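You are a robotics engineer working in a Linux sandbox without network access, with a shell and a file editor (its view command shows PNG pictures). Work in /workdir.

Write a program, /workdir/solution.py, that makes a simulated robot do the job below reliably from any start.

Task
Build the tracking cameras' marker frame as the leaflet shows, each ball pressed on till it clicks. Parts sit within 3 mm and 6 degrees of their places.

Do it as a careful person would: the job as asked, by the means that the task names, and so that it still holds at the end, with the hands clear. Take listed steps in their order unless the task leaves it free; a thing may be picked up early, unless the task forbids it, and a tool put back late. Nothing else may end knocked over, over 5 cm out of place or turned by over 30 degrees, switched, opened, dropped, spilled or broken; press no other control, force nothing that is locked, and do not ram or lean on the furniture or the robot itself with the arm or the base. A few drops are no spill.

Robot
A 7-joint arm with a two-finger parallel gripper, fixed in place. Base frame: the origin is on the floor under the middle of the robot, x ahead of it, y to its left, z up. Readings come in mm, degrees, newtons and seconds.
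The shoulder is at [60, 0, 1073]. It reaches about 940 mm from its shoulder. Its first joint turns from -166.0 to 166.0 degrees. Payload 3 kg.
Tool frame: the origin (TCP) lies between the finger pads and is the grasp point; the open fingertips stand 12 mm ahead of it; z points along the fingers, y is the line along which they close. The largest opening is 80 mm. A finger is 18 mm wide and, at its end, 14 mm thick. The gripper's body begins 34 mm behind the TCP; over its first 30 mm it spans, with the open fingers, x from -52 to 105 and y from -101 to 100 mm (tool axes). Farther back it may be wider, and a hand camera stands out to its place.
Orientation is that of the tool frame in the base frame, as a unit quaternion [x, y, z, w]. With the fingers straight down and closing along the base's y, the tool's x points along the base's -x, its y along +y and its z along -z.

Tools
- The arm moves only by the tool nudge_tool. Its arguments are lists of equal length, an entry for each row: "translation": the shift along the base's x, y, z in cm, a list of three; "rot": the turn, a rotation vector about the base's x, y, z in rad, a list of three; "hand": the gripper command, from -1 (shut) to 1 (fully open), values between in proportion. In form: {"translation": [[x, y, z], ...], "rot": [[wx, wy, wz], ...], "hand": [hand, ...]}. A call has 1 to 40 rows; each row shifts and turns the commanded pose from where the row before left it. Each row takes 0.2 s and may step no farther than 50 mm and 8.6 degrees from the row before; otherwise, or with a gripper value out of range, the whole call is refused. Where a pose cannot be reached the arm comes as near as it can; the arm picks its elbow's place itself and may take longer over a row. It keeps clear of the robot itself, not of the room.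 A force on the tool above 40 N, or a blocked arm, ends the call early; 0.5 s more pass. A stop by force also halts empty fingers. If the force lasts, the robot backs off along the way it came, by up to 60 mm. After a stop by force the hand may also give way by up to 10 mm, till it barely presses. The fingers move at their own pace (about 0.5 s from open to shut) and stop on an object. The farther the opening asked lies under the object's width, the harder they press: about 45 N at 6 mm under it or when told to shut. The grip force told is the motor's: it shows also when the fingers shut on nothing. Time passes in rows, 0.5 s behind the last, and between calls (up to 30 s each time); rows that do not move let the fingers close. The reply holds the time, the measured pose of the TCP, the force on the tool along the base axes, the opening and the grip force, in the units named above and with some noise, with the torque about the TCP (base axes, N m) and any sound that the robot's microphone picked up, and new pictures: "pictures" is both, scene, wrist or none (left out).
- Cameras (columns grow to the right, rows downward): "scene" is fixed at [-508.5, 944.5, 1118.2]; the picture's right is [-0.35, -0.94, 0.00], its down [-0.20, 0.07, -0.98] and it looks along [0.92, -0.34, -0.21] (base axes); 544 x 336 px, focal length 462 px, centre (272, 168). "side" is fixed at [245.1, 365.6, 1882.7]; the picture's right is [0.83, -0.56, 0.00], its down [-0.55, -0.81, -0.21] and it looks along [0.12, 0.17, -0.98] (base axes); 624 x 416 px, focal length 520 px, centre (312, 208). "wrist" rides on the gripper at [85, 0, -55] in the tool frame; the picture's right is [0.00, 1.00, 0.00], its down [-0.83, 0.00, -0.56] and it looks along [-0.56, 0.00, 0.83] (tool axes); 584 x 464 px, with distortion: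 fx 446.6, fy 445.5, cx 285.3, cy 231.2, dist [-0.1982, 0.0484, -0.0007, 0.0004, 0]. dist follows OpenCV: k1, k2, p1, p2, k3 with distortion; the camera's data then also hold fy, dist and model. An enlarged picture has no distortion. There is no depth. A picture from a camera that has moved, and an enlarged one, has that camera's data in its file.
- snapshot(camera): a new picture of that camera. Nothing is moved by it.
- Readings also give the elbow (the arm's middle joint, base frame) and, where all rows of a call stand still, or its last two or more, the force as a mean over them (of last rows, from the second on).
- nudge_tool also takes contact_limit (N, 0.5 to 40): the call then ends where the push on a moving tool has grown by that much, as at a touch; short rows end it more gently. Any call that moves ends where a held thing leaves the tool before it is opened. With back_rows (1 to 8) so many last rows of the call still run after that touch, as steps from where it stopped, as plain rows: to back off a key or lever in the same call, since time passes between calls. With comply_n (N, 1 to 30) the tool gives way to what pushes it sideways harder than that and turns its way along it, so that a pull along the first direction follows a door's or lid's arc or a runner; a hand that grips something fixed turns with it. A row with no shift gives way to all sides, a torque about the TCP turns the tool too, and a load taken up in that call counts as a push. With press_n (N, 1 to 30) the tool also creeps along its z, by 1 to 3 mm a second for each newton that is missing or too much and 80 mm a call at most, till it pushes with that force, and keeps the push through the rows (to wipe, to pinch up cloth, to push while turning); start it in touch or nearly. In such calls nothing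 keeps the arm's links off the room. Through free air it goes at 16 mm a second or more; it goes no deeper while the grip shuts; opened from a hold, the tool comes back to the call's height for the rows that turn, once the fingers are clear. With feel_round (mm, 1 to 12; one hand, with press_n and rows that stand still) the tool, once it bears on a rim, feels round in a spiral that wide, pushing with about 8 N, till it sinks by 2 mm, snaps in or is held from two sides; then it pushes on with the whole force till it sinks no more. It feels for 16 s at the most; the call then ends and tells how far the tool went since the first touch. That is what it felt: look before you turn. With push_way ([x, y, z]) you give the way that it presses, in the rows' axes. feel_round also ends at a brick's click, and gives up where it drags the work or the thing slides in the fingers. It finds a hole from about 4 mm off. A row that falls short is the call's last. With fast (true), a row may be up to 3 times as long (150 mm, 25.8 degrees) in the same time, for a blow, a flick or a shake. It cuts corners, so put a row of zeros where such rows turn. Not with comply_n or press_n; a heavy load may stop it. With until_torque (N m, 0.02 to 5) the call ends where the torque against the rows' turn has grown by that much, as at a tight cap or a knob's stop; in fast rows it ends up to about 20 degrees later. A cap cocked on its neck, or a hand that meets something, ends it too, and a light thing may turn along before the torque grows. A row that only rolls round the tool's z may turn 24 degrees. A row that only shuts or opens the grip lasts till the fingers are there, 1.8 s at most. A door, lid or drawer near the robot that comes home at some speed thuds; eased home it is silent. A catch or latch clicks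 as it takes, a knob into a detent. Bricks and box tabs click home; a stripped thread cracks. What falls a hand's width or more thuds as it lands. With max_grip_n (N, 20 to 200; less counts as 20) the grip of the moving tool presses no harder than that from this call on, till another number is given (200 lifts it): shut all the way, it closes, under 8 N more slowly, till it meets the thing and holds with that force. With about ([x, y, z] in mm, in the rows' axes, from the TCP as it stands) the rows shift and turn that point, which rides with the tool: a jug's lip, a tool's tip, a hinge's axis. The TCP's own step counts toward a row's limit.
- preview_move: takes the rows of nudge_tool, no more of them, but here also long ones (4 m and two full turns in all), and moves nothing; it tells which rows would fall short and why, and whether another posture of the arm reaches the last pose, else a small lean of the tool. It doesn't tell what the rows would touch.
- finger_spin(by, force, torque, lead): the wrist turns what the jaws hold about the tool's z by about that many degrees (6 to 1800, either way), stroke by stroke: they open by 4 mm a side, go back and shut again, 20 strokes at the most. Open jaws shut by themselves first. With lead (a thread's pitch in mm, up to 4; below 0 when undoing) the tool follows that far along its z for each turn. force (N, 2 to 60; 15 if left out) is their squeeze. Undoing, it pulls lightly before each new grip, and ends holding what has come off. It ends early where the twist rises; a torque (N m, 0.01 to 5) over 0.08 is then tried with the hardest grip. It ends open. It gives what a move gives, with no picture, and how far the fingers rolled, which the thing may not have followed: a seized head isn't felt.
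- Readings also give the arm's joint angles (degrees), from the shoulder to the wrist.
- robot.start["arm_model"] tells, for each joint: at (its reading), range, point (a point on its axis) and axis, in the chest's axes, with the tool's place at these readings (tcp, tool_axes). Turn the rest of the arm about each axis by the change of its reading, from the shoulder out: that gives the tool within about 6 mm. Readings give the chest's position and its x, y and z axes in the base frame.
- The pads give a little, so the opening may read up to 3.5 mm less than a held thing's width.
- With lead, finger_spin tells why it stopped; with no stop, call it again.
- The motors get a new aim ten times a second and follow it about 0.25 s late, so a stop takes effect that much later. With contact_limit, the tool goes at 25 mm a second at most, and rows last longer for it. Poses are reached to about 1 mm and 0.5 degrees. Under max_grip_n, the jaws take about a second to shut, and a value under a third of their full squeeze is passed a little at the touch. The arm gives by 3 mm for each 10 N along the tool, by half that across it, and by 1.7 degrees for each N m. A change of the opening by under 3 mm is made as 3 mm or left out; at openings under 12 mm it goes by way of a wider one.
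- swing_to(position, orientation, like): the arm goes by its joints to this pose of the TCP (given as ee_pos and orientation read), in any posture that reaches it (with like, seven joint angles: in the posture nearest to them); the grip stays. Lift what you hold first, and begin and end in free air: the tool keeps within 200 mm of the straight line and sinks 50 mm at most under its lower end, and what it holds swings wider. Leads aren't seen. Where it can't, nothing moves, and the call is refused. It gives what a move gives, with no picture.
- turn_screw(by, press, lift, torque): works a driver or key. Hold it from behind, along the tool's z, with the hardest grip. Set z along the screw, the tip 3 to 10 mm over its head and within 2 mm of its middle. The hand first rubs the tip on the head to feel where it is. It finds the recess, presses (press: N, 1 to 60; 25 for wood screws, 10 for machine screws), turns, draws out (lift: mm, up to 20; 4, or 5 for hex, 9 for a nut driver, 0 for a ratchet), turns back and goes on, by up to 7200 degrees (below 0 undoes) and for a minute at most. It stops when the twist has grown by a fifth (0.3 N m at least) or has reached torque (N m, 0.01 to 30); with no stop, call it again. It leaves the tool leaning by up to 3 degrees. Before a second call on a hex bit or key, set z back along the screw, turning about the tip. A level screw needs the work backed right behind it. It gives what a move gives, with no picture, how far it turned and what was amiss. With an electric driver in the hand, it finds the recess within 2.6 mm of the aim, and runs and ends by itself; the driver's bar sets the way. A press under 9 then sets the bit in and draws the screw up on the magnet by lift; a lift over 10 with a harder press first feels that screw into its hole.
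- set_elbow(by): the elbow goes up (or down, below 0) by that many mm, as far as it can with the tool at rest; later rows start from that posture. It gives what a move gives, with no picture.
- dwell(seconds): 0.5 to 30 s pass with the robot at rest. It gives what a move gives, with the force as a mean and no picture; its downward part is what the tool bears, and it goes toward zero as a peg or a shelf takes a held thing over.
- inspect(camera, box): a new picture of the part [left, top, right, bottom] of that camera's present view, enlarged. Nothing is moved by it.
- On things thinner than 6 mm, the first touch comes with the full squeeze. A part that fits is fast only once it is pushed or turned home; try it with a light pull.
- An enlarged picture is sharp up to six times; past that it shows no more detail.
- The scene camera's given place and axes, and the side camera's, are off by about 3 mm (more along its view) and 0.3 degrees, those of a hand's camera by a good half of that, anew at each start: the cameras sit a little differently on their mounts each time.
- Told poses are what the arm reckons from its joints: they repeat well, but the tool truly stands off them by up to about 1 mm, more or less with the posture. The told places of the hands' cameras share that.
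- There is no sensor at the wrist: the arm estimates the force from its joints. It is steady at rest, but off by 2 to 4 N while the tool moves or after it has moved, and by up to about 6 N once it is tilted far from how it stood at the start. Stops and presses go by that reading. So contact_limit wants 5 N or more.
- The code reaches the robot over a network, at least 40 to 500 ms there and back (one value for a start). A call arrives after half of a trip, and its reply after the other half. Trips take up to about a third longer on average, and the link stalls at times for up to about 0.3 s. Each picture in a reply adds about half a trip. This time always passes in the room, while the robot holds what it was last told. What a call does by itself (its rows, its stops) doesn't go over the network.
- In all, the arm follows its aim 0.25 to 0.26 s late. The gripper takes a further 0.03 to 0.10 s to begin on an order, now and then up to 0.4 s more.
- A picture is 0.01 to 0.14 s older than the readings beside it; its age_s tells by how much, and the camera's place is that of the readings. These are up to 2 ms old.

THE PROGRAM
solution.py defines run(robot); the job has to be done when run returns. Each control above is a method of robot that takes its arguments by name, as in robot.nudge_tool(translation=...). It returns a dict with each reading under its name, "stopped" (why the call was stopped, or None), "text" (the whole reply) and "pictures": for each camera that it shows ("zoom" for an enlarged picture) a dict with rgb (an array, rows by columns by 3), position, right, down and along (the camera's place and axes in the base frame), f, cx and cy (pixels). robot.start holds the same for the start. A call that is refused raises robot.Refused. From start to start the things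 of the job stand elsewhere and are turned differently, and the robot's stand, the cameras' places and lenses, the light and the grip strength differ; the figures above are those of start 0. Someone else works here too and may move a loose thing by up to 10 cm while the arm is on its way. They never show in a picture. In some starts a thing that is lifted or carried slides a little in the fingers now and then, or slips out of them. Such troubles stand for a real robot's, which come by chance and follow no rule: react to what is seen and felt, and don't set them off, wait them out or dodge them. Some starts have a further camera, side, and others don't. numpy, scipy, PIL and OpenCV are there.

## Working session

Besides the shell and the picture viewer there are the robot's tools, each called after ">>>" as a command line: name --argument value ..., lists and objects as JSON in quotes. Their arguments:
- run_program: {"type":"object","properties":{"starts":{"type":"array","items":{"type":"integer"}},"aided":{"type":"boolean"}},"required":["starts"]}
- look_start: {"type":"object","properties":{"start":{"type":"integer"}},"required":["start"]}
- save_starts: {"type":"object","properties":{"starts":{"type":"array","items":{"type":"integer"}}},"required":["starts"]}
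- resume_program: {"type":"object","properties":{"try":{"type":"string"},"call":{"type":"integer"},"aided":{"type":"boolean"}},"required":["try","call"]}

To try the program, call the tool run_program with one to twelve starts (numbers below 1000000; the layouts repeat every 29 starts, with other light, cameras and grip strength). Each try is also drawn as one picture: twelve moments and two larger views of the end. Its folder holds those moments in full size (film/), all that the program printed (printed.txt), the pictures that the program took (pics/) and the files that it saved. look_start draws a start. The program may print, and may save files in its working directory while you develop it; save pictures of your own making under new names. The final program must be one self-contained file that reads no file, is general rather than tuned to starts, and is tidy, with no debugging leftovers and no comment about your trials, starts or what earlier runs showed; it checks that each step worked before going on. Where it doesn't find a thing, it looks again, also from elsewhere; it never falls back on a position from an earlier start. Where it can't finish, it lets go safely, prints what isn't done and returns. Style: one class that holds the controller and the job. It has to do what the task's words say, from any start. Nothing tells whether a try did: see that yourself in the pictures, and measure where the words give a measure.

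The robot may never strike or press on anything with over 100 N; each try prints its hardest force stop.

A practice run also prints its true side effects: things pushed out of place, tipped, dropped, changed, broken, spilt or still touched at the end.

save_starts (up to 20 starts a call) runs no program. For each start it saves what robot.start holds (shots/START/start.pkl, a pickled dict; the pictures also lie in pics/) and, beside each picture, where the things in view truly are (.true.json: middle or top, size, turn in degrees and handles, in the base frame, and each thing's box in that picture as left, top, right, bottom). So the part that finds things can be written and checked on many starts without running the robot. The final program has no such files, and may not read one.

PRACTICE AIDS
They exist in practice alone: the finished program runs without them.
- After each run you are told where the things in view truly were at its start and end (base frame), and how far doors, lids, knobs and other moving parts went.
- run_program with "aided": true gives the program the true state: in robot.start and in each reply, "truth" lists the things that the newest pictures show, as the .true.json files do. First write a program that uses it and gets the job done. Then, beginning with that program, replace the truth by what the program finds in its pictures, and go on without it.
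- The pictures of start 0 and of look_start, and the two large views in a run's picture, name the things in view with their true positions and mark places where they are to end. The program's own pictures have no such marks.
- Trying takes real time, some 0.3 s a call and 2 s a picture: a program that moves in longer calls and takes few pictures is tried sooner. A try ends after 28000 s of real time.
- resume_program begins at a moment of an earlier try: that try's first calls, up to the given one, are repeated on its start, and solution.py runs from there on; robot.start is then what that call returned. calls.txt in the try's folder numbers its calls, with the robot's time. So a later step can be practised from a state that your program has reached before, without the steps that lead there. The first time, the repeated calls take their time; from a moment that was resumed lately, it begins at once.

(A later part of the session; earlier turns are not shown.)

```bash
cd /workdir && cat src/c_survey.py src/d_kin.py
```

```text
CELL = 3.0
OFF_GROUND = -25.0
REACH = 920.0
CLASSES = ("red", "green", "blue", "wood", "dark")

# Coloured patches of the leaflet's drawing "from above", by their corners.
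LEAFLET_PRINT = {"red": ((112, 38), (188, 50)), "green": ((84, 66), (96, 118)), "dark": ((71, 25), (109, 63))}

Chart = namedtuple("Chart", "origin cells")


def classify(image):
    """How red, green, blue, wooden and dark each pixel is, from 0 to 1."""
    red, green, blue = cv2.split(image)
    top = np.maximum(image.max(2), 0.15)
    return np.clip(np.dstack([
        (red - green - 1.2 * np.maximum(green - blue, 0)) / top * 5 - 0.3,
        (green - np.maximum(red, blue)) / top * 7 - 0.3,
        (blue - np.maximum(red, green)) / top * 6 - 0.5,
        np.minimum(red - green, green - blue) / top * 8 - 0.6,
        (0.8 - top) * 4 - 3 * (top - image.min(2)) / top]), 0, 1)


def shows_colour(view, name, pose):
    """Whether a view shows a post's own colour where the post is thought to be."""
    points = np.outer(np.linspace(SPIGOT, POST_LENGTH[name] - STUD, 9), UP) + ring(7, 0)[::6, None]
    pixels = project(view, place(pose, points))[0]
    return classify(sample(view.image, pixels))[..., CLASSES.index(name.split()[0])].mean() > 0.15


def overhangs(view, name, pose):
    """Whether a view shows an arm's colour beyond one of its supposed ends, as when it has moved lengthwise."""
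    pixels = project(view, place(pose, lattice((-7, ARM_LENGTH[name] + 7), (-5, 0, 5), (0, THICKNESS))))[0][None]
    colour = classify(sample(view.image, pixels))[..., CLASSES.index(name.split()[0])] * sample(view.valid, pixels)
    return colour.reshape(2, 3, 2).mean(1).min(1).max() > 0.3


def right_way_round(views, name, pose):
    """An arm's pose, turned end for end if the views show its dark hole where the dovetail should be."""
    spots = place(pose, np.linspace((HOLE_FROM_END, 0, THICKNESS), (ARM_LENGTH[name] - HOLE_FROM_END, 0, THICKNESS), 7))
    evidence = 0.0
    for view in views:
        pixels = project(view, spots)[0][None]
        light, seen = sample(view.image, pixels)[0].max(1), sample(view.valid, pixels)[0] > 0.99
        if seen.sum() > 2:
            shade = seen * np.maximum(1 - light / np.median(light[seen]), 0)
            evidence += shade[-1] - shade[0]
    return pose if evidence > -0.3 else pose @ level((ARM_LENGTH[name], 0, 0), 180)


def from_above(view, image, origin, shape, height, cell=CELL):
    """An image laid out on a level grid, and where the view holds it."""
    x, y = np.meshgrid(*(origin[k] + cell * np.arange(shape[1 - k], dtype=np.float32) for k in (0, 1)))
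    pixels = project(view, np.dstack([x, y, np.full_like(x, height)]))[0]
    return sample(image, pixels), sample(view.valid, pixels) > 0.99


def covered_area(views, height, cell=CELL):
    """Origin and shape of a grid that holds what the views look at."""
    spots = []
    for view in views:
        eye, along = view.camera[:3, 3], view.camera[:3, 2]
        distance = (height - eye[2]) / along[2]
        spots += [(eye + along * distance)[:2] + side * 0.62 * distance for side in (-1, 1)]
    origin = np.min(spots, 0)
    return origin, tuple(((np.max(spots, 0) - origin) / cell).astype(int)[::-1])


def find_table_height(views):
    """The height at which the coloured parts fall together in neighbouring views."""
    colours = [classify(view.image)[..., :4].sum(2) for view in views]
    details = [cv2.GaussianBlur(c, (0, 0), 2.5) - cv2.GaussianBlur(c, (0, 0), 8) for c in colours]
    heights = np.arange(560.0, 980.0, 6.0)
    agreement = np.zeros(len(heights))
    for k in range(len(views) - 1):
        area = covered_area(views[k:k + 1], heights.mean(), 6.0)
        for n, height in enumerate(heights):
            (a, seen_a), (b, seen_b) = (from_above(views[i], details[i], *area, height, 6.0) for i in (k, k + 1))
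            agreement[n] += (a * b)[seen_a & seen_b].sum()
    best = int(np.clip(np.argmax(agreement), 1, len(heights) - 2))
    curve = np.polyfit(heights[best - 1:best + 2], agreement[best - 1:best + 2], 2)
    return -curve[1] / (2 * curve[0]) - THICKNESS


def triangulate(views):
    """Points of print and texture that neighbouring views share."""
    sift, matcher = cv2.SIFT_create(contrastThreshold=0.025), cv2.BFMatcher()
    features = [sift.detectAndCompute(np.clip(view.image.mean(2) * 190, 0, 255).astype(np.uint8),
                                      view.valid.astype(np.uint8)) for view in views]
    found = [np.zeros((0, 3))]
    for k in range(len(views) - 1):
        (keys_a, codes_a), (keys_b, codes_b) = features[k:k + 2]
        if min(len(keys_a), len(keys_b)) < 2:
            continue
        pairs = np.array([[keys_a[m.queryIdx].pt, keys_b[m.trainIdx].pt] for m, second in
                          matcher.knnMatch(codes_a, codes_b, k=2) if m.distance < 0.85 * second.distance])
        if not len(pairs):
            continue
        eyes = [view.camera[:3, 3] for view in views[k:k + 2]]
        rays = [unit(np.column_stack([(pairs[:, i] - view.centre) / view.focal, np.ones(len(pairs))]))
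                @ view.camera[:3, :3].T for i, view in enumerate(views[k:k + 2])]
        normal = np.cross(*rays)
        lengths = dot(np.cross(eyes[1] - eyes[0], rays[1]), normal) / dot(normal, normal)
        meet = (np.abs(unit(normal) @ (eyes[1] - eyes[0])) < 3.0) & (lengths[:, 0] > 150)
        found.append((eyes[0] + rays[0] * lengths)[meet])
    return np.vstack(found)


def find_leaflet(views, table):
    """The leaflet's pose, from the leaning plane that most raised points lie in, or None."""
    points = triangulate(views)
    points = points[(points[:, 2] > table + 32) & (points[:, 2] < table + 290)]
    if len(points) < 15:
        return None
    a, b, c = points[np.random.default_rng(0).integers(len(points), size=(3, 1500))]
    normals = unit(np.cross(b - a, c - a) + 1e-6)
    near = np.abs(normals @ points.T - dot(normals, a)) < 6
    near[(np.abs(normals[:, 2]) > 0.7) | (np.abs(normals[:, 2]) < 0.3)] = False
    points = points[near[np.argmax(near.sum(1))]]
    if len(points) < 15:
        return None
    apart = np.linalg.norm(points[:, None] - points, axis=2)
    points = points[(apart < 45).sum(1) >= min(4, (apart < 45).sum(1).max())]
    middle = points.mean(0)
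    normal = np.linalg.svd(points - middle, full_matrices=False)[2][2]
    normal *= np.sign(normal[2])
    along = unit(np.cross(UP, normal))
    rise = np.cross(normal, along)
    foot = middle + rise * (table - middle[2]) / rise[2]
    pose = make_pose(foot)
    pose[:3, :3] = np.column_stack([along, rise, normal])
    shifts = lattice(np.arange(-300, 300, 3), np.arange(-20, 21, 4), [0])
    score = 0
    for tone, corners in LEAFLET_PRINT.items():
        spots = place(pose, shifts[:, None] + lattice(*np.linspace(*corners, 6).T, [0]))
        pixels = [project(view, spots)[0] for view in views]
        seen = np.array([sample(view.valid, p) for view, p in zip(views, pixels)])
        shown = np.array([sample(classify(view.image), p)[..., CLASSES.index(tone)] for view, p in zip(views, pixels)])
        score = score + ((seen * shown).sum(0) / (seen.sum(0) + 0.1)).mean(1) / len(LEAFLET_PRINT)
    return shifted(pose, along * shifts[np.argmax(score), 0]) if score.max() > 0.5 else None


def stamp(mask, origin, points, value=1):
    """Fills the ground plan of some points into a grid."""
    hull = cv2.convexHull(((points[:, :2] - origin) / CELL * 8).astype(np.int32))
    return cv2.fillConvexPoly(mask, hull, value, shift=3)


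def grown(mask, distance):
    return cv2.distanceTransform((mask == 0).astype(np.uint8), cv2.DIST_L2, 5) * CELL <= distance


def peaks(scores, origin, least, count):
    """The places and cells of the highest peaks of a grid."""
    for _ in range(count):
        row, column = np.unravel_index(np.argmax(scores), scores.shape)
        if scores[row, column] > least:
            yield np.array([*(origin + CELL * np.array([column, row])), 0]), (row, column)
        cv2.circle(scores, (int(column), int(row)), int(24 / CELL), -9.0, -1)


def guesses(name, rest, views, classes):
    """Likely poses of a part that lies as in the pose rest, from its colours seen from above."""
    pieces = [piece for piece in MODELS[name] if piece.tone in CLASSES]
    tones = {piece.tone for piece in pieces}
    body = place(rest, pieces[0].points)
    standing = np.ptp(body[:, 2]) > 30
    height = body[:, 2].mean() if standing else body[:, 2].max()
    origin, shape = covered_area(views, height)
    layers = [from_above(view, image, origin, shape, height) for view, image in zip(views, classes)]
    mosaic = sum(image * seen[..., None] for image, seen in layers) / (sum(seen for _, seen in layers)[..., None] + 0.1)
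    mosaic = mosaic.astype(np.float32)
    middle = middle_of(name, rest) * FLAT
    half = int(np.linalg.norm((corners_of(name, rest) - middle)[:, :2], axis=1).max() / CELL) + 7
    best, best_yaw = np.full(shape, -9.0), np.zeros(shape)
    for yaw in np.arange(0, 1 if standing else 360 if len(tones) > 1 else 180, 7.5):
        pose = level((0, 0, 0), yaw) @ shifted(rest, -middle)
        score = np.zeros(shape)
        for tone in tones:
            inside = np.zeros((2 * half + 1,) * 2, np.uint8)
            for piece in pieces:
                if piece.tone == tone:
                    stamp(inside, -half * CELL, place(pose, piece.points))
            around = grown(inside, 16) & ~grown(inside, 5)
            kernel = inside / inside.sum() - around / around.sum()
            score += cv2.filter2D(mosaic[..., CLASSES.index(tone)], -1, kernel) / len(tones)
        best_yaw[score > best] = yaw
        best = np.maximum(best, score)
    return [level(spot, best_yaw[cell] + flip) @ shifted(rest, -middle)
            for spot, cell in peaks(best, origin, 0.15, 3) for flip in ((0,) if standing else (0, 180))]


def roundness(views, origin, shape, height, step=0.1):
    """How well each cell of a level grid stands out by a step of light from a ring of a ball's size round it."""
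    score, count = np.zeros((2, *shape))
    for view in views:
        light = cv2.GaussianBlur(view.image.min(2), (0, 0), 1.0)
        rings = np.array([[from_above(view, light, origin + radius * way, shape, height) for radius in (4, 12.5)]
                          for way in heading(np.arange(0, 360, 30))[:, :2]])
        falls, shown = np.tanh((rings[:, 0, 0] - rings[:, 1, 0]) / step), rings[:, :, 1].min(1)
        shares = shown / np.maximum(shown.sum(0), 1)
        mean = (shares * falls).sum(0)
        seen = shown.sum(0) > 6
        score, count = score + seen * (mean - np.sqrt((shares * (falls - mean) ** 2).sum(0)) / 2), count + seen
    return score / (count + 0.2)


def find_ball(views, table, ground, others, least, doubted):
    """A ball that lies within reach on the table or on a flat part, as it would stand there, or None.

    A spot has to look at least so round, and rounder for each close look that has left it in doubt.
    """
    for other in filter(is_round, others):
        views = [without(view, corners_of(other, others[other]), 1) for view in views]
    origin, shape = covered_area(views, table)
    on_part, on_table = (roundness(views, origin, shape, table + 15 + rise) for rise in (HOLDER_HEIGHT, 0))
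    raised = np.zeros(shape, np.uint8)
    for other in {"holder", "block", *ARM_LENGTH} & others.keys():
        stamp(raised, origin, corners_of(other, others[other]))
        views = [without(view, corners_of(other, others[other]), 1) for view in views]
    collar_up = roundness(views, origin, shape, table + 25, -0.4)
    score = np.where(raised, on_part, np.maximum(on_table, collar_up))
    for spot in doubted:
        score -= 0.12 * stamp(np.zeros(shape, np.uint8), origin, spot + ring(18, 0))
    for spot, cell in peaks(score, origin, least, 30):
        if np.linalg.norm(spot) < REACH and (raised[cell] or ground is None or lookup(ground, spot) > -20):
            return make_pose(spot + (table + HOLDER_HEIGHT * raised[cell]) * UP)
    return None


def misprint(view, name, pose):
    """The share of a ball in a view that is black where its sphere should show, or light where its collar should."""
    points = place(pose, lattice(range(-12, 13, 2), range(-12, 13, 2), range(1, 31, 2)))
    depths = np.array([entry(piece, pose, view.camera[:3, 3], points, -0.8) for piece in MODELS[name]])
    pixels = project(view, points)[0][None]
    seen = np.isfinite(depths.min(0)) & (sample(view.valid, pixels)[0] > 0.99)
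    light, collar = sample(view.image, pixels)[0].max(1)[seen], depths.argmin(0)[seen] == 1
    return np.mean((light < 0.5 * np.percentile(light, 60)) != collar) if len(light) else 1.0


def leanings(name, pose):
    """A long part as it lies flat, and as it would with either end or both on another part."""
    frame, pitch = level_frame(name, pose), np.degrees(np.arctan(1.3 * THICKNESS / np.ptp(BOUNDS[name], axis=0).max()))
    return [frame @ make_pose(rise * THICKNESS * UP, (0, side * pitch, 0)) @ np.linalg.inv(frame) @ pose
            for rise, side in ((0, 0), (0.6, 1), (0.6, -1), (1, 0))]


def find_ground(views, table, parts):
    """The bare table and what loose parts cover of it, as a chart of the distance to its border."""
    origin, shape = covered_area(views, table)
    roughness = np.full(shape, np.inf)
    for view in views:
        smooth = np.log(cv2.GaussianBlur(view.image, (0, 0), 1.2) + 0.1)
        slope = np.hypot(*(cv2.Sobel(smooth, -1, k, 1 - k) / 8 for k in (0, 1))).max(2)
        slope, seen = from_above(view, cv2.dilate(slope, np.ones((5, 5))), origin, shape, table)
        roughness = np.minimum(roughness, np.where(seen, slope, np.inf))
    taken, fixed = np.zeros((2, *shape), np.uint8)
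    for name, pose in parts.items():
        stamp(fixed if name in ("holder", "leaflet") else taken, origin, corners_of(name, pose))
    labels = cv2.connectedComponents((~grown(roughness > 0.022, 8)).astype(np.uint8))[1]
    votes = np.bincount(labels[grown(taken, 70)], minlength=2)
    ground = grown(labels == np.argmax(votes[1:]) + 1, 9)
    hidden = ~grown(~grown(ground | grown(taken, 4), 35), 35) & grown(taken, 45)
    free = (ground | hidden) & (fixed == 0)
    inside, outside = (cv2.distanceTransform(side.astype(np.uint8), cv2.DIST_L2, 5) * CELL for side in (free, ~free))
    return Chart(origin, np.maximum(inside - outside, OFF_GROUND))


def lookup(chart, points):
    index = np.rint((points[..., :2] - chart.origin) / CELL).astype(int)
    inside = ((index >= 0) & (index < chart.cells.shape[::-1])).all(-1)
    return np.where(inside, chart.cells[index[..., 1] * inside, index[..., 0] * inside], OFF_GROUND)


UPPER_ARM, FOREARM, ELBOW_OFFSET, WRIST_OFFSET, HAND_LENGTH = 316.0, 384.0, 82.5, 88.0, 207.0
JOINT_LOW = np.array([-100.0, -94.0, -150.0, 30.0, -150.0, 12.0, -198.0])
JOINT_HIGH = np.array([100.0, 94.0, 150.0, 165.0, 150.0, 165.0, 108.0])
# Beyond this turn of the fifth joint the wrist is bent over backwards, and the way there is cramped.
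EASY_TWIST = 90.0
WRIST_LINK = np.array([[(40.0, -95.0, -265.0), (142.0, 95.0, -158.0)]])
SWIVELS = np.array([0.0, -20.0, 20.0, -38.0, 38.0, -55.0, 55.0])


def joint_angles(tools, shoulder, swivels):
    """The joint angles for each tool pose and each swivel of the elbow, and the reach to spare."""
    def angle(a, b, axis):
        return np.arctan2(dot(np.cross(a, b), axis), dot(a, b))

    upper, lower = np.hypot(UPPER_ARM, ELBOW_OFFSET), np.hypot(FOREARM, ELBOW_OFFSET)
    crank = np.arctan2(ELBOW_OFFSET, [UPPER_ARM, FOREARM])
    swivels = np.radians(swivels)[:, None]
    x, z = tools[:, None, :3, 0], tools[:, None, :3, 2]
    flange = tools[:, None, :3, 3] - HAND_LENGTH * z - shoulder
    offset = unit(flange * FLAT - dot(flange * FLAT, z) * z)
    for _ in range(10):
        wrist = flange - WRIST_OFFSET * offset
        span = np.sqrt(dot(wrist, wrist))
        out = wrist / span
        lift = unit(UP - out[..., 2:] * out)
        lift = lift * np.cos(swivels) + np.cross(out, lift) * np.sin(swivels)
        bend = np.arccos(np.clip((span ** 2 - upper ** 2 - lower ** 2) / (2 * upper * lower), -1, 1))
        rise = np.arctan2(lower * np.sin(bend), upper + lower * np.cos(bend)) + crank[0]
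        elbow = bend + crank.sum()
        forearm = out * np.cos(rise - elbow) + lift * np.sin(rise - elbow)
        wanted = unit(forearm - dot(forearm, z) * z)
        settled = np.linalg.norm(wanted - offset, axis=-1) < 0.03
        offset = unit(offset + wanted + 1e-9)
    arm, hinge = out * np.cos(rise) + lift * np.sin(rise), np.cross(lift, out)
    ahead = np.where(dot(arm * FLAT, out) < 0, -1.0, 1.0)
    base = np.arctan2(ahead * arm[..., 1:2], ahead * arm[..., :1])
    joints = np.degrees(np.concatenate([
        base, ahead * np.arccos(arm[..., 2:]), angle(heading(np.degrees(base[..., 0]) + 90), hinge, arm), elbow,
        angle(hinge, np.cross(forearm, z), forearm), np.arccos(dot(forearm, z)), angle(-offset, x, z)], -1))
    joints[..., 6] = wrap(joints[..., 6] + 45) - 45
    return joints, np.where(settled, upper + lower - span[..., 0], -1.0)


def postures(tools, shoulder, swivels=SWIVELS):
    """The easiest posture for each tool pose, and its strain: inf where there is none."""
    joints, spare = joint_angles(np.reshape(tools, (-1, 4, 4)), shoulder, swivels)
    room = np.minimum(joints - JOINT_LOW, JOINT_HIGH - joints)
    strain = ((swivels / 45) ** 2 + (np.maximum(1 - room[..., 5:] / 20, 0) ** 2).sum(-1)
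              + 1.5 * np.maximum(1 - spare / 45, 0) ** 2)
    strain = np.where((room.min(-1) > 0) & (spare > 5), strain, np.inf)
    return joints[np.arange(len(joints)), strain.argmin(1)], strain.min(1)


def tool_poses(joints, model, chest):
    """The tool's poses for rows of joint angles."""
    poses = np.tile(make_pose(chest), (len(joints), 1, 1))
    for axis, point, turns in zip(model["axis"], np.array(model["point"]), (joints - model["at"]).T):
        link = np.tile(np.eye(4), (len(joints), 1, 1))
        link[:, :3, :3] = Rotation.from_rotvec(np.outer(turns, unit(np.array(axis))), degrees=True).as_matrix()
        link[:, :3, 3] = point - link[:, :3, :3] @ point
        poses = poses @ link
    tool = make_pose(model["tcp"])
    tool[:3, :3] = Rotation.from_matrix(np.transpose(model["tool_axes"])).as_matrix()
    return poses @ tool


def between(a, b, step):
    """At most 40 poses that lead straight from a to b."""
    shift, turn = b[:3, 3] - a[:3, 3], turn_between(a, b)
    count = min(int(max(np.linalg.norm(shift) / step, np.linalg.norm(turn) / min(step / 2, 7.5))) + 1, 40)
    return [make_pose(a[:3, 3] + t * shift, t * turn) @ shifted(a, -a[:3, 3]) for t in np.arange(1, count + 1) / count]


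def hand_boxes(opening):
    """Boxes round the fingers, the gripper, its camera and the wrist, in the tool frame."""
    half = opening / 2
    return np.array([
        [(-9.5, half, -9), (9.5, half + 14.5, 12)], [(-9.5, -half - 14.5, -9), (9.5, -half, 12)],
        [(-11, half + 2, -34), (11, half + 27, -9)], [(-11, -half - 27, -34), (11, -half - 2, -9)],
        [(-24, -102, -65), (24, 102, -34)], [(-31, -102, -110), (31, 102, -65)], [(-53, -19, -85), (-24, 19, -44)],
        [(74, -26, -86), (111, 26, -50)], [(31, -15, -100), (80, 15, -70)], [(-48, -93, -260), (48, 85, -110)]])


def cloud(name):
    """Points on and in a part, for telling what touches it."""
    spacing = 20 if name == "leaflet" else 11
    return lattice(*(np.linspace(low, high, int((high - low) / spacing) + 2) for low, high in BOUNDS[name].T))


CLOUDS = {name: cloud(name) for name in MODELS}


def gaps(frames, boxes, points):
    """For each frame, the distance from its boxes to the nearest of the points."""
    nearest = np.full(len(frames), np.inf)
    middle = points.mean(0)
    reach = np.linalg.norm(np.abs(boxes).max(1), axis=1).max() + np.linalg.norm(points - middle, axis=1).max() + 40
    close = np.flatnonzero(np.linalg.norm(frames[:, :3, 3] - middle, axis=1) < reach)
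    for rows in np.array_split(close, len(close) // 300 + 1):
        local = ((points - frames[rows, None, :3, 3]) @ frames[rows, :3, :3]).astype(np.float32)
        for low, high in boxes.astype(np.float32):
            outside = np.maximum(np.maximum(low - local, local - high), 0)
            nearest[rows] = np.minimum(nearest[rows], np.einsum("npk,npk->np", outside, outside).min(1, initial=np.inf))
    return np.sqrt(nearest)


def has_room(name, pose, others):
    """Whether a part's middle lies outside all other things."""
    middle = middle_of(name, pose)[None]
    return all(gaps(frame[None], BOUNDS[other][None], middle)[0] for other, frame in others.items())


def lowest(frames, boxes):
    """For each frame, the height of the lowest corner of its boxes."""
    corners = np.vstack([lattice(*box.T) for box in boxes])
    return (frames[:, 2, :3] @ corners.T).min(1) + frames[:, 2, 3]
```

```bash
cd /workdir && cat src/e_parts.py; sed -n 1,330p src/f_job.py
```

```text
Kind = namedtuple("Kind", "width opening depth sag firm loose slips")
Upset = namedtuple("Upset", "slack slips doubt")
Plan = namedtuple("Plan", "cost grip way")

# Each part with the one that carries it, in the leaflet's order.
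BASES = {"red arm": "block", "green arm": "block",
         "blue post": "block", "green post": "green arm", "red post": "red arm",
         **dict(zip(BALLS, POST_LENGTH))}
SEATS = {"red arm": level((24.3, 0, 0)), "green arm": level((0, 24.3, 0), 90),
         **{post: level((ARM_LENGTH.get(BASES[post], HOLE_FROM_END) - HOLE_FROM_END, 0, THICKNESS - SPIGOT))
            for post in POST_LENGTH},
         **{ball: level((0, 0, POST_LENGTH[BASES[ball]] - STUD)) for ball in BALLS}}
HOLDER_SLOTS = {"post": [(x, y, HOLDER_HEIGHT - SPIGOT) for x in (-55, 0, 55) for y in (-30, 30)],
                "ball": [(x, y, HOLDER_HEIGHT) for x in (-55, 0, 55) for y in (-30, 30)]}
HOLDER_SPOTS = [*lattice((-67, -27, 0, 27, 67), (-45, 45), [HOLDER_HEIGHT]), *lattice((-67, 67), [0], [HOLDER_HEIGHT])]

# sag: the room kept under a carried part, as it may slide down.
# firm and loose: how far a part may be off in the fingers, as taken and once it has moved in them.
# slips: the slides, rolls and pitches from which a part that has moved is sought.
KINDS = {
    "block": Kind(width=46, opening=62, depth=0, sag=0, firm=None, loose=None, slips=None),
    "arm": Kind(width=26, opening=44, depth=THICKNESS, sag=12, firm=(1, 1, 0, 0, 0, 1), loose=(1, 1, 3, 0.5, 5, 1),
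                slips=lattice(range(0, 13, 3), [0], (-8, 0, 8))),
    "post": Kind(width=17, opening=32, depth=SPIGOT, sag=21, firm=(1, 1, 0, 0.3, 0.1, 0),
                 loose=(0.3, 1, 3, 0.3, 0.1, 0), slips=lattice(range(0, 31, 3), [0], [0])),
    "ball": Kind(width=23, opening=40, depth=STUD, sag=0, firm=(1, 0.6, 0, 2, 0.1, 0), loose=(0.7, 0.4, 2, 6, 4, 0),
                 slips=[(slide, 4.6 * side * slide, pitch)
                        for slide, side, pitch in lattice((1, 3, 5), (-1, 0, 1), (-9, 0, 9))]),
}
# The same for a part that has got to the edge of the pads; doubt: how many times better it must match.
UPSETS = {
    "post": Upset(slack=(2, 1, 4, 1, 5, 0), slips=lattice(range(14, 36, 5), [0], range(-24, 25, 12)), doubt=1.15),
    "ball": Upset(slack=(3, 0.5, 3, 6, 8, 0), slips=lattice((-3, 0, 4), (-8, 0, 8), (-30, -12, 0)), doubt=1.8),
}
MARGINS = {"leaflet": 14.0, "red post": 7.0}
BLOCKED = 6.0
CLEARANCE = 26.0
HOVER = 80.0
MOST_SKEW = 1.3
# How far out the hand goes, and how far it tilts, to look over the table.
SWEEPS = ((520, 12), (560, 18), (470, 8))
FAR_SWEEP = (550, 5)

# Where a part is tried till it goes in: twice at the aim, then on a honeycomb round it, from the middle outwards.
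HONEYCOMB = lattice(range(-4, 5), range(-3, 4)) @ [[0.7, 0], [0.35, 0.6]]
OFFSETS = [(0, 0), *sorted(HONEYCOMB, key=lambda offset: np.hypot(offset[0], 1.3 * offset[1]))[:29]]


def kind_of(name):
    return name.split()[-1]


def is_round(name):
    return kind_of(name) in ("post", "ball")


def lying_tilts(name):
    return BALL_TILTS if name in BALLS else [LYING[name]] if name in LYING else []


def play_of(name, pose):
    """How far a part's turn on the table is sought beside the expected one."""
    return 0 if is_round(name) and not 40 < tilt_of(pose) < 170 else 20 if name in BALLS else 4


def opening_for(name, pose):
    """How wide the fingers open for a part: wider for a ball on its side, which may still be rolling."""
    return KINDS[kind_of(name)].opening + 12 * (name in BALLS and is_lying(pose))


def footprint(name):
    return CLOUDS[name][CLOUDS[name][:, 2] == 0][::2]


def place_all(poses, points):
    return points @ np.swapaxes(poses[..., :3, :3], -1, -2) + poses[..., None, :3, 3]


def levels(rows, height):
    """Level poses from rows of x, y and yaw."""
    poses = np.tile(level((0, 0, height)), (len(rows), 1, 1))
    poses[:, :2, 3], poses[:, :3, 0], poses[:, :3, 1] = rows[:, :2], heading(rows[:, 2]), heading(rows[:, 2] + 90)
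    return poses


def slide_way(start, goal, count):
    first = np.array([*start[:2, 3], yaw_of(start)])
    change = np.array([*(goal - start)[:2, 3], wrap(yaw_of(goal) - first[2])])
    return levels(np.linspace(first, first + change, count), start[2, 3])


def spun(name, pose):
    """The poses of a part that cannot be told from the given one."""
    return pose @ levels(lattice([0], [0], np.arange(0, 360, 360 if play_of(name, pose) else 15)), 0)


def grips_of(name, pose=np.eye(4), anyhow=False):
    """The tool's poses on a part, and their costs. Unless anyhow, they suit fitting it or standing it up."""
    if name == "block":
        options = [(hand_pose(36 * heading(45) + 15 * UP, yaw, tilt), tilt / 30)
                   for yaw in (45, 225) for tilt in (0, 18)]
    elif name in ARM_LENGTH:
        stations = np.linspace(32, ARM_LENGTH[name] - 16, 6) if anyhow else (42, 54, 66)
        options = [(hand_pose((x, 0, 16), yaw, tilt), abs(x - 60) / 60 + abs(tilt - 10) / 40)
                   for x in stations for yaw in (180, 0)[:1 + anyhow] for tilt in (-10, 0, 10, 22)]
    elif is_lying(pose):
        rest, top = resting(name, 0, tilt_of(pose) if name in BALLS else LYING[name]), BOUNDS[name][1, 2]
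        stations = [BALL_CENTRE] if name in BALLS else np.linspace(top - 16, 24 if anyhow else top * 0.65, 4)
        asides = (-5, 0, 5) if name in BALLS and anyhow else [0]
        yaws = range(0, 360, 10 if name in BALLS else 180) if anyhow else [0]
        tilts, easiest = ((-22, -5, 10, 27, 42), 10) if anyhow else ((-27, -21, -14, -6, 2), -21)
        upright = np.linalg.inv(rest)
        options = [(upright @ hand_pose(place(rest, z * UP) * FLAT + aside * heading(yaw) + 17 * UP, yaw, tilt),
                    (stations[0] - z) / 150 + abs(aside) / 8 + abs(heading(yaw)[1]) + abs(tilt - easiest) / 30)
                   for z, aside, yaw, tilt in lattice(stations, asides, yaws, tilts)]
    else:
        heights = POST_LENGTH[name] - np.array([28, 20]) if name in POST_LENGTH else [BALL_CENTRE]
        options = [(hand_pose((0, 0, z), 0, tilt), (z - heights[0]) / 8 + abs(tilt - 10) / 25)
                   for z in heights for tilt in (0, 10, 20, 30, 45)[:4 + (anyhow and name in POST_LENGTH)]]
    return tuple(map(np.array, zip(*options)))


def presses_of(name, pose, bearing):
    """The poses of the shut fingers on the back of a flat part or of a lying post, in its frame, and their costs."""
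    length = np.ptp(BOUNDS[name], axis=0).max()
    if not is_round(name):
        options = [((BOUNDS[name][0, 0] + share * length, 0, THICKNESS), bearing + turn, tilt,
                    3 * abs(share - 0.5) + 1.5 * (tilt > 35))
                   for share, turn, tilt in lattice((0.25, 0.5, 0.75), (-25, -5, 15), (20, 35, 45))]
    else:
        choices = lattice((0.35, 0.55, 0.75), (-5, 0, 5), range(0, 360, 30), (0, 18, 38))
        options = [((-8.4, aside, share * length), yaw_of(pose) + turn, tilt, 3 * abs(share - 0.55) + abs(aside) / 5)
                   for share, aside, turn, tilt in choices if tilt == 0 or abs(heading(turn)[0]) > 0.8]
    tools = [hand_pose(place(pose, spot), yaw, tilt) @ make_pose((8, 0, -11) if tilt else (0, 0, -12))
             for spot, yaw, tilt, _ in options]
    return np.linalg.inv(pose) @ tools, np.array([option[-1] for option in options])


def clouds_of(parts, *left_out):
    return {name: place(pose, CLOUDS[name]) for name, pose in parts.items() if name not in left_out}


def completed(parts):
    """The block and any other given parts, with the rest as they stand once they are fitted."""
    parts = dict(parts)
    for name, base in BASES.items():
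        parts.setdefault(name, parts[base] @ SEATS[name])
    return parts


def frame_outline():
    """Points on which the whole frame rests, with the block at the origin."""
    frame = completed({"block": np.eye(4)})
    return np.vstack([place(frame[name], footprint(name)) for name in ("block", *ARM_LENGTH)])


def frame_before(name, block):
    """Points that the frame takes up by the time that a part's turn comes."""
    later = list(BASES)[list(BASES).index(name):]
    return np.vstack([*clouds_of(completed({"block": block}), *later).values()])


def swept(frames, boxes):
    """Points that fill the boxes in all of the frames."""
    points = np.vstack([lattice(*(np.linspace(a, b, int((b - a) / 15) + 2) for a, b in box.T)) for box in boxes])
    return np.unique(np.rint(np.vstack([place(frame, points) for frame in frames]) / 12), axis=0) * 12


class FrameBuilder:
    """Finds the parts with the hand camera, plans each move round them and builds the frame."""

    def __init__(self, robot):
        self.robot = robot
        start = robot.start
        self.model, self.chest = start["arm_model"], np.array(start["chest position"])
        self.shoulder = self.chest + self.model["point"][0]
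        self.held = self.grip = self.first_grip = None
        self.parts, self.built, self.astray, self.snapped = {}, set(), set(), set()
        self.read(start)
        self.tool = self.aim = tool_poses(np.array([self.model["at"]]), self.model, self.chest)[0]
        self.lens = np.linalg.inv(self.tool) @ camera_pose(start["pictures"]["wrist"])
        self.bearing = self.bearing_of(self.tool[:3, 3])
        self.opening = 80.0
        self.mount = np.eye(4)
        self.white = self.table = self.ground = None
        self.surveys, self.misses, self.doubted = 0, 0, []
        self.surveyed = self.calibrated = self.sited = False

    # Moving

    def read(self, reply):
        self.reply = reply
        self.tool = make_pose(reply["ee_pos"], Rotation.from_quat(reply["orientation"]).as_rotvec(degrees=True))
        self.joints = np.array(reply["joint angles"])
        self.width = reply["grip_width"]
        if "snap" in str(reply.get("heard")):
            self.snapped.add(self.held)

    def bearing_of(self, point):
        x, y = (point - self.shoulder)[:2]
        return np.degrees(np.arctan2(y, x))

    def follow(self, way, **options):
        """Moves through some poses, a row for each, and tells whether nothing ended the move early."""
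        legs = list(zip([self.aim, *way], way))
        try:
            self.read(self.robot.nudge_tool(
                translation=[((b - a)[:3, 3] / 10).tolist() for a, b in legs],
                rot=[np.radians(turn_between(a, b)).tolist() for a, b in legs],
                hand=[self.opening / 40 - 1] * len(legs), pictures="none", **options))
        except self.robot.Refused:
            return False
        arrived = not self.reply["stopped"] and "out of reach" not in self.reply["text"]
        self.aim = way[-1] if arrived else self.tool
        self.check_hold()
        return arrived

    def move(self, target, step=40.0, **options):
        return self.follow(between(self.aim, target, step), **options)

    def rise(self, height, step=40.0):
        return self.move(shifted(self.aim, height * UP), step)

    def set_opening(self, opening):
        if opening != self.opening:
            self.opening = opening
            self.read(self.robot.nudge_tool(translation=[[0, 0, 0]] * 3, rot=[[0, 0, 0]] * 3,
                                            hand=[opening / 40 - 1] * 3, pictures="none"))

    def check_hold(self):
        if self.held and self.width < KINDS[kind_of(self.held)].width - 7:
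            name, self.held = self.held, None
            del self.parts[name]
            self.astray.add(name)
            raise RuntimeError(f"the {name} has left the fingers")

    def bodies(self, tools):
        """The frames and boxes of the hand and of what it holds."""
        hand = [(tools, hand_boxes(self.width))]
        return hand + [(tools @ self.grip, BOUNDS[self.held][None])] if self.held else hand

    def are_free(self, tools):
        """At which of these poses the hand and what it holds stay well clear of everything."""
        if self.table is None:
            return np.ones(len(tools), bool)
        bodies = self.bodies(tools)
        free = np.all([lowest(*body) > self.table + CLEARANCE - 2 for body in bodies], 0)
        bodies += [(shifted(frames, -KINDS[kind_of(self.held)].sag * UP), boxes) for frames, boxes in bodies[1:]]
        for name, points in clouds_of(self.parts, self.held).items():
            for body in bodies:
                free &= gaps(*body, points) > MARGINS.get(name, 3) + 8
        return free

    def joint_way(self, joints, count):
        return tool_poses(np.linspace(self.joints, joints, count), self.model, self.chest)

    def travel(self, target):
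        """Swings to a pose by the lowest free way, rising before and sinking after as needed."""
        for _ in range(12):
            ends = np.array([shifted(target, lift * UP) for lift in
                             np.arange(0, max(self.aim[2, 3] - target[2, 3], 0) + 70, 22)])
            rows, strains = postures(ends, self.shoulder)
            if np.isinf(strains).all():
                break
            for end, joints, strain in zip(ends, rows, strains):
                if np.isfinite(strain) and self.are_free(self.joint_way(joints, 40)).all():
                    if not (self.swing(end, joints) and (end[2, 3] == target[2, 3] or self.move(target))):
                        raise RuntimeError("the hand was stopped on its way")
                    return
            if not self.rise(25):
                self.move(shifted(self.aim, -30 * heading(self.bearing_of(self.aim[:3, 3]))))
        raise RuntimeError("there is no free way for the hand")

    def swing(self, target, joints):
        """Goes by the joints, in legs so short that they keep to the checked way; tells whether it arrived."""
        rows = np.linspace(self.joints, joints, int(np.abs(joints - self.joints)[:6].max() / 45) + 2)[1:]
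        return all(map(self.swing_leg, [*tool_poses(rows, self.model, self.chest)[:-1], target], rows))

    def swing_leg(self, target, joints):
        try:
            self.read(self.robot.swing_to(position=target[:3, 3].tolist(), like=joints.tolist(),
                                          orientation=Rotation.from_matrix(target[:3, :3]).as_quat().tolist()))
        except self.robot.Refused:
            return self.follow_corners([*self.joint_way(joints, 10)[1:-1], target], 40)
        self.aim = self.tool if self.reply["stopped"] else target
        self.check_hold()
        return not self.reply["stopped"]

    def follow_corners(self, corners, step):
        way = [pose for a, b in zip([self.aim, *corners], corners) for pose in between(a, b, step)]
        return all(self.follow(way[k:k + 40]) for k in range(0, len(way), 40))

    def carry(self, target):
        """Takes the held part to a pose of the tool: gently, low, and round things rather than over them."""
        joints, strain = postures(target, self.shoulder)
        shift = (target - self.aim)[:3, 3]
        count = int(max(np.linalg.norm(shift) / 14, np.abs(joints - self.joints).max() / 7)) + 3
        line = self.joint_way(joints[0], count)
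        line[0], line[-1] = self.aim, target
        line[:, :3, 3] = np.linspace(self.aim[:3, 3], target[:3, 3], len(line))
        line[:, 2, 3] += self.table + CLEARANCE - np.min([lowest(*body) for body in self.bodies(line)], 0)
        bow = np.outer(np.sin(np.linspace(0, np.pi, len(line))), np.cross(UP, shift))
        cost, way = min((self.route(line, bow * bulge) for bulge in (0, -0.15, 0.15, -0.3, 0.3, -0.5, 0.5)),
                        key=lambda route: route[0])
        for end, pose in ((0, self.aim), (-1, target)):
            way[end, 2, 3] = max(way[end, 2, 3], pose[2, 3])
        if np.isfinite(cost + strain[0]):
            self.follow_corners(way, 18)
        self.travel(target)

    def route(self, line, detour):
        """The cost and the poses of a way beside a line, raised where something stands in it."""
        way, rises, blocked = line.copy(), np.zeros(len(line)), np.ones(len(line), bool)
        way[:, :3, 3] += detour
        while blocked.any() and rises.max() < 220:
            blocked[blocked] = ~self.are_free(way[blocked])
            rises[blocked] += 12
            way[blocked, 2, 3] += 12
        way[:, 2, 3] += maximum_filter1d(rises, 3) - rises
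        room = lookup(self.ground, (way @ self.grip)[:, :3, 3])
        steps = np.linalg.norm(np.gradient(way[:, :2, 3], axis=0), axis=1)
        cost = steps @ (1 + rises / 20 + 3 * np.maximum(1 - room / 90, 0) ** 2)
        return cost if not blocked.any() and np.isfinite(postures(way, self.shoulder)[1]).all() else np.inf, way

    def sink(self, distance, give, step=1.2):
        """Lowers the tool by a distance, or till it lags so far behind its aim; tells how far it went."""
        top, lag = self.tool[2, 3], self.tool[2, 3] - self.aim[2, 3]
        while top - self.tool[2, 3] < distance and self.tool[2, 3] - self.aim[2, 3] - lag < give:
            if not self.rise(-step):
                break
        return top - self.tool[2, 3]

    def unload(self):
        self.rise(max(self.tool[2, 3] - self.aim[2, 3] - 0.5, 0.0), step=4)

    # Seeing

    def snap(self):
        picture = self.robot.snapshot(camera="wrist")["pictures"]["wrist"]
        self.tool = camera_pose(picture) @ np.linalg.inv(self.lens)
        if self.held:
            self.parts[self.held] = self.tool @ self.grip
        return picture, self.tool, self.width

    def look(self):
        return make_view(*self.snap(), self.white, self.mount)

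    def others(self, name):
        return {other: pose for other, pose in self.parts.items() if other != name}

    def match(self, name, pose, view, reach):
        """A part's pose near the expected one, and the share of its outline that the view bears out."""
        turn = play_of(name, pose)
        for span in (reach, 7) if reach > 12 else (reach,):
            pose = search(name, pose, [view], self.others(name), span, turn)
        return fit(name, pose, [view], self.others(name), (3, 3, 0, 0, 0, turn), span / 3)[:2]

    def locate(self, name, view, again=False):
        """Measures from near where a part is; its height is known from what it rests on."""
        reaches = (3, 10, 30)[:2 + is_lying(self.parts[name]) - again]
        pose, support = max((self.match(name, self.parts[name], view, reach) for reach in reaches),
                            key=lambda found: found[1])
        doubtful = name in ARM_LENGTH and self.is_loose(name) and overhangs(view, name, pose)
        if support < (0.8 if doubtful else 0.4):
            self.astray.add(name)
            raise RuntimeError(f"the {name} is not where it was")
        self.parts[name] = pose

    def best_match(self, name, poses, views, fallen=False):
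        """Of some likely poses of a part, the one that the views bear out best, or None."""
        best, best_score, others = None, 0.0, self.others(name)
        for pose in poses:
            sizes = [outline_size(view, name, pose, others) for view in views]
            pose, support = self.match(name, pose, views[np.argmax(sizes)], 9)
            if max(sizes) < 8 or name in POST_LENGTH and not shows_colour(views[np.argmax(sizes)], name, pose):
                continue
            score = support - 0.45
            if fallen:
                turn = play_of(name, pose)
                lean = turn * (middle_of(name, pose)[2] > self.table + 15)
                pose, support, _ = fit(name, pose, views, others, (2, 2, lean, 0, 2 * lean, turn), 3)
                score = (support - 0.45) * sum(outline_size(view, name, pose, others) for view in views)
            if score > best_score and has_room(name, pose, others):
                best, best_score = pose, score
        return best

    def usual_poses(self, name, views, classes):
        poses = [] if name in BALLS else guesses(name, resting(name, self.table), views, classes)
        if is_round(name) and "holder" in self.parts:
            holder = self.parts["holder"]
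            poses = [pose for pose in poses if gaps(holder[None], BOUNDS["holder"][None], pose[None, :3, 3])[0] > 5]
            poses += [holder @ make_pose(slot) for slot in HOLDER_SLOTS[kind_of(name)]]
        return poses

    def find_fallen(self, name, views, classes):
        """Looks for a part in all the ways that it may have come to rest."""
        seats = [self.parts[base] @ SEATS[name] for base in {BASES[name]} & self.parts.keys()]
        if name in BALLS:
            least = max(0.62 - 0.08 * self.misses, 0.45)
            pose = find_ball(views, self.table, self.ground, self.others(name), least, self.doubted)
            return self.best_match(name, seats, views) if pose is None else pose
        poses = self.usual_poses(name, views, classes)
        if name in POST_LENGTH:
            seats += poses + guesses(name, resting(name, self.table + HOLDER_HEIGHT), views, classes)
            poses = guesses(name, resting(name, self.table, LYING[name]), views, classes)
        return self.best_match(name, seats + [lean for flat in poses for lean in leanings(name, flat)], views, True)

    def find(self, name, known, views, classes):
        """A part's pose: where it was, else where such parts stand, else wherever it may have fallen."""
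        astray = name in self.astray and name in BASES
        pose = self.find_fallen(name, views, classes) if astray else None
        if pose is None and name in known:
            pose = self.best_match(name, [known[name]], views)
        if pose is None and not astray:
            pose = self.best_match(name, self.usual_poses(name, views, classes), views)
        if pose is None and not astray and name in BASES:
            self.astray.add(name)
            pose = self.find_fallen(name, views, classes)
        return right_way_round(views, name, pose) if pose is not None and name in ARM_LENGTH else pose

    def make_out_ball(self, name, views):
        """A ball's pose from near views. One on its side may roll on, so it is followed from view to view."""
        known, others = self.parts[name], self.others(name)
        spot = middle_of(name, known) * FLAT + floor_under(name, known) * UP
        standing = search(name, search(name, make_pose(spot), views, others, 24, 0), views, others, 6, 0)
        found = [(0.0, standing)] + [(0.0, level(spot, yaw) @ resting(name, 0, tilt))
                                     for tilt, yaw in lattice(BALL_TILTS, range(0, 360, 40))]
        for view, reaches in zip(views[-2:], ((8, 40), (12,))):
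            matches = [(score, *self.match(name, pose, view, reach))
                       for score, pose in found for reach in (reaches if is_lying(pose) else (3,))]
            found = sorted(((score + support - 4 * misprint(view, name, pose), pose) for score, pose, support in matches
                            if has_room(name, pose, others)), key=lambda item: -item[0])[:10]
        for score, pose in found:
            in_place = np.linalg.norm((middle_of(name, pose) - spot) * FLAT) < 10
            if score > (0.45 if in_place else 0.7):
                return pose
        return None

    def examine(self, name):
        """Looks closely, from two sides and from above, at how a part lies that has gone astray."""
        self.set_opening(80.0)
        self.doubted.append(middle_of(name, self.parts[name]))
        views = self.look_round(self.doubted[-1], 200, (10, 10, 33))
        if len(views) < 2:
            raise RuntimeError(f"the {name} is out of reach")
        pose = (self.make_out_ball(name, views) if name in BALLS
                else self.find_fallen(name, views, [classify(view.image) for view in views]))
        if pose is None:
            del self.parts[name]
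            raise RuntimeError(f"the {name} cannot be made out")
        self.parts[name] = pose
        self.astray.discard(name)
        self.doubted.pop()

    def survey(self):
        """Finds all the parts from high up, from other places each time, and after a miss farther out as well."""
        sweeps = [SWEEPS[self.surveys % len(SWEEPS)]] + [FAR_SWEEP] * (self.misses > 0)
        self.surveys += 1
        self.set_opening(80.0)
        bearings = np.linspace(max(self.bearing - 75, -95), min(self.bearing + 75, 95), 8)
        shots = []
        for radius, tilt in sweeps:
            for bearing in bearings[::-1] if self.bearing_of(self.tool[:3, 3]) > bearings.mean() else bearings:
                self.travel(hand_pose(self.shoulder + radius * heading(bearing) + 225 * UP, bearing + 180, tilt))
                shots.append(self.snap())
        self.white = table_colour([shot[0] for shot in shots])
        missing = self.interpret([make_view(*shot, self.white, self.mount) for shot in shots])
        if missing:
            self.misses += 1
            raise RuntimeError("not in sight: " + ", ".join(missing))
        self.surveyed, self.sited = True, False

    def interpret(self, views):
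        """Finds the things and the free table in the views; tells which things are missing."""
        if not self.calibrated:
            self.table, self.parts = find_table_height(views), {}
        leaflet = find_leaflet(views, self.table)
        if leaflet is not None:
            self.parts["leaflet"] = leaflet
        elif "leaflet" not in self.parts:
            return ["leaflet"]
        views = [without(view, corners_of("leaflet", self.parts["leaflet"]), 3) for view in views]
        classes = [classify(view.image) for view in views]
        known, self.parts = self.parts, {"leaflet": self.parts["leaflet"]}
        for name in sorted(("holder", "block", *BASES), key=lambda name: name in BALLS and name in self.astray):
            if name in self.built and BASES[name] in self.parts:
                pose = self.parts[BASES[name]] @ SEATS[name]
                if name in self.astray and self.best_match(name, [pose], views) is None:
                    self.built.remove(name)
            if name not in self.built or BASES[name] not in self.parts:
                pose = self.find(name, known, views, classes)
            if pose is not None:
                self.parts[name] = pose
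        missing = [name for name in MODELS if name not in self.parts]
        if not missing:
            self.ground = find_ground(views, self.table, self.parts)
```

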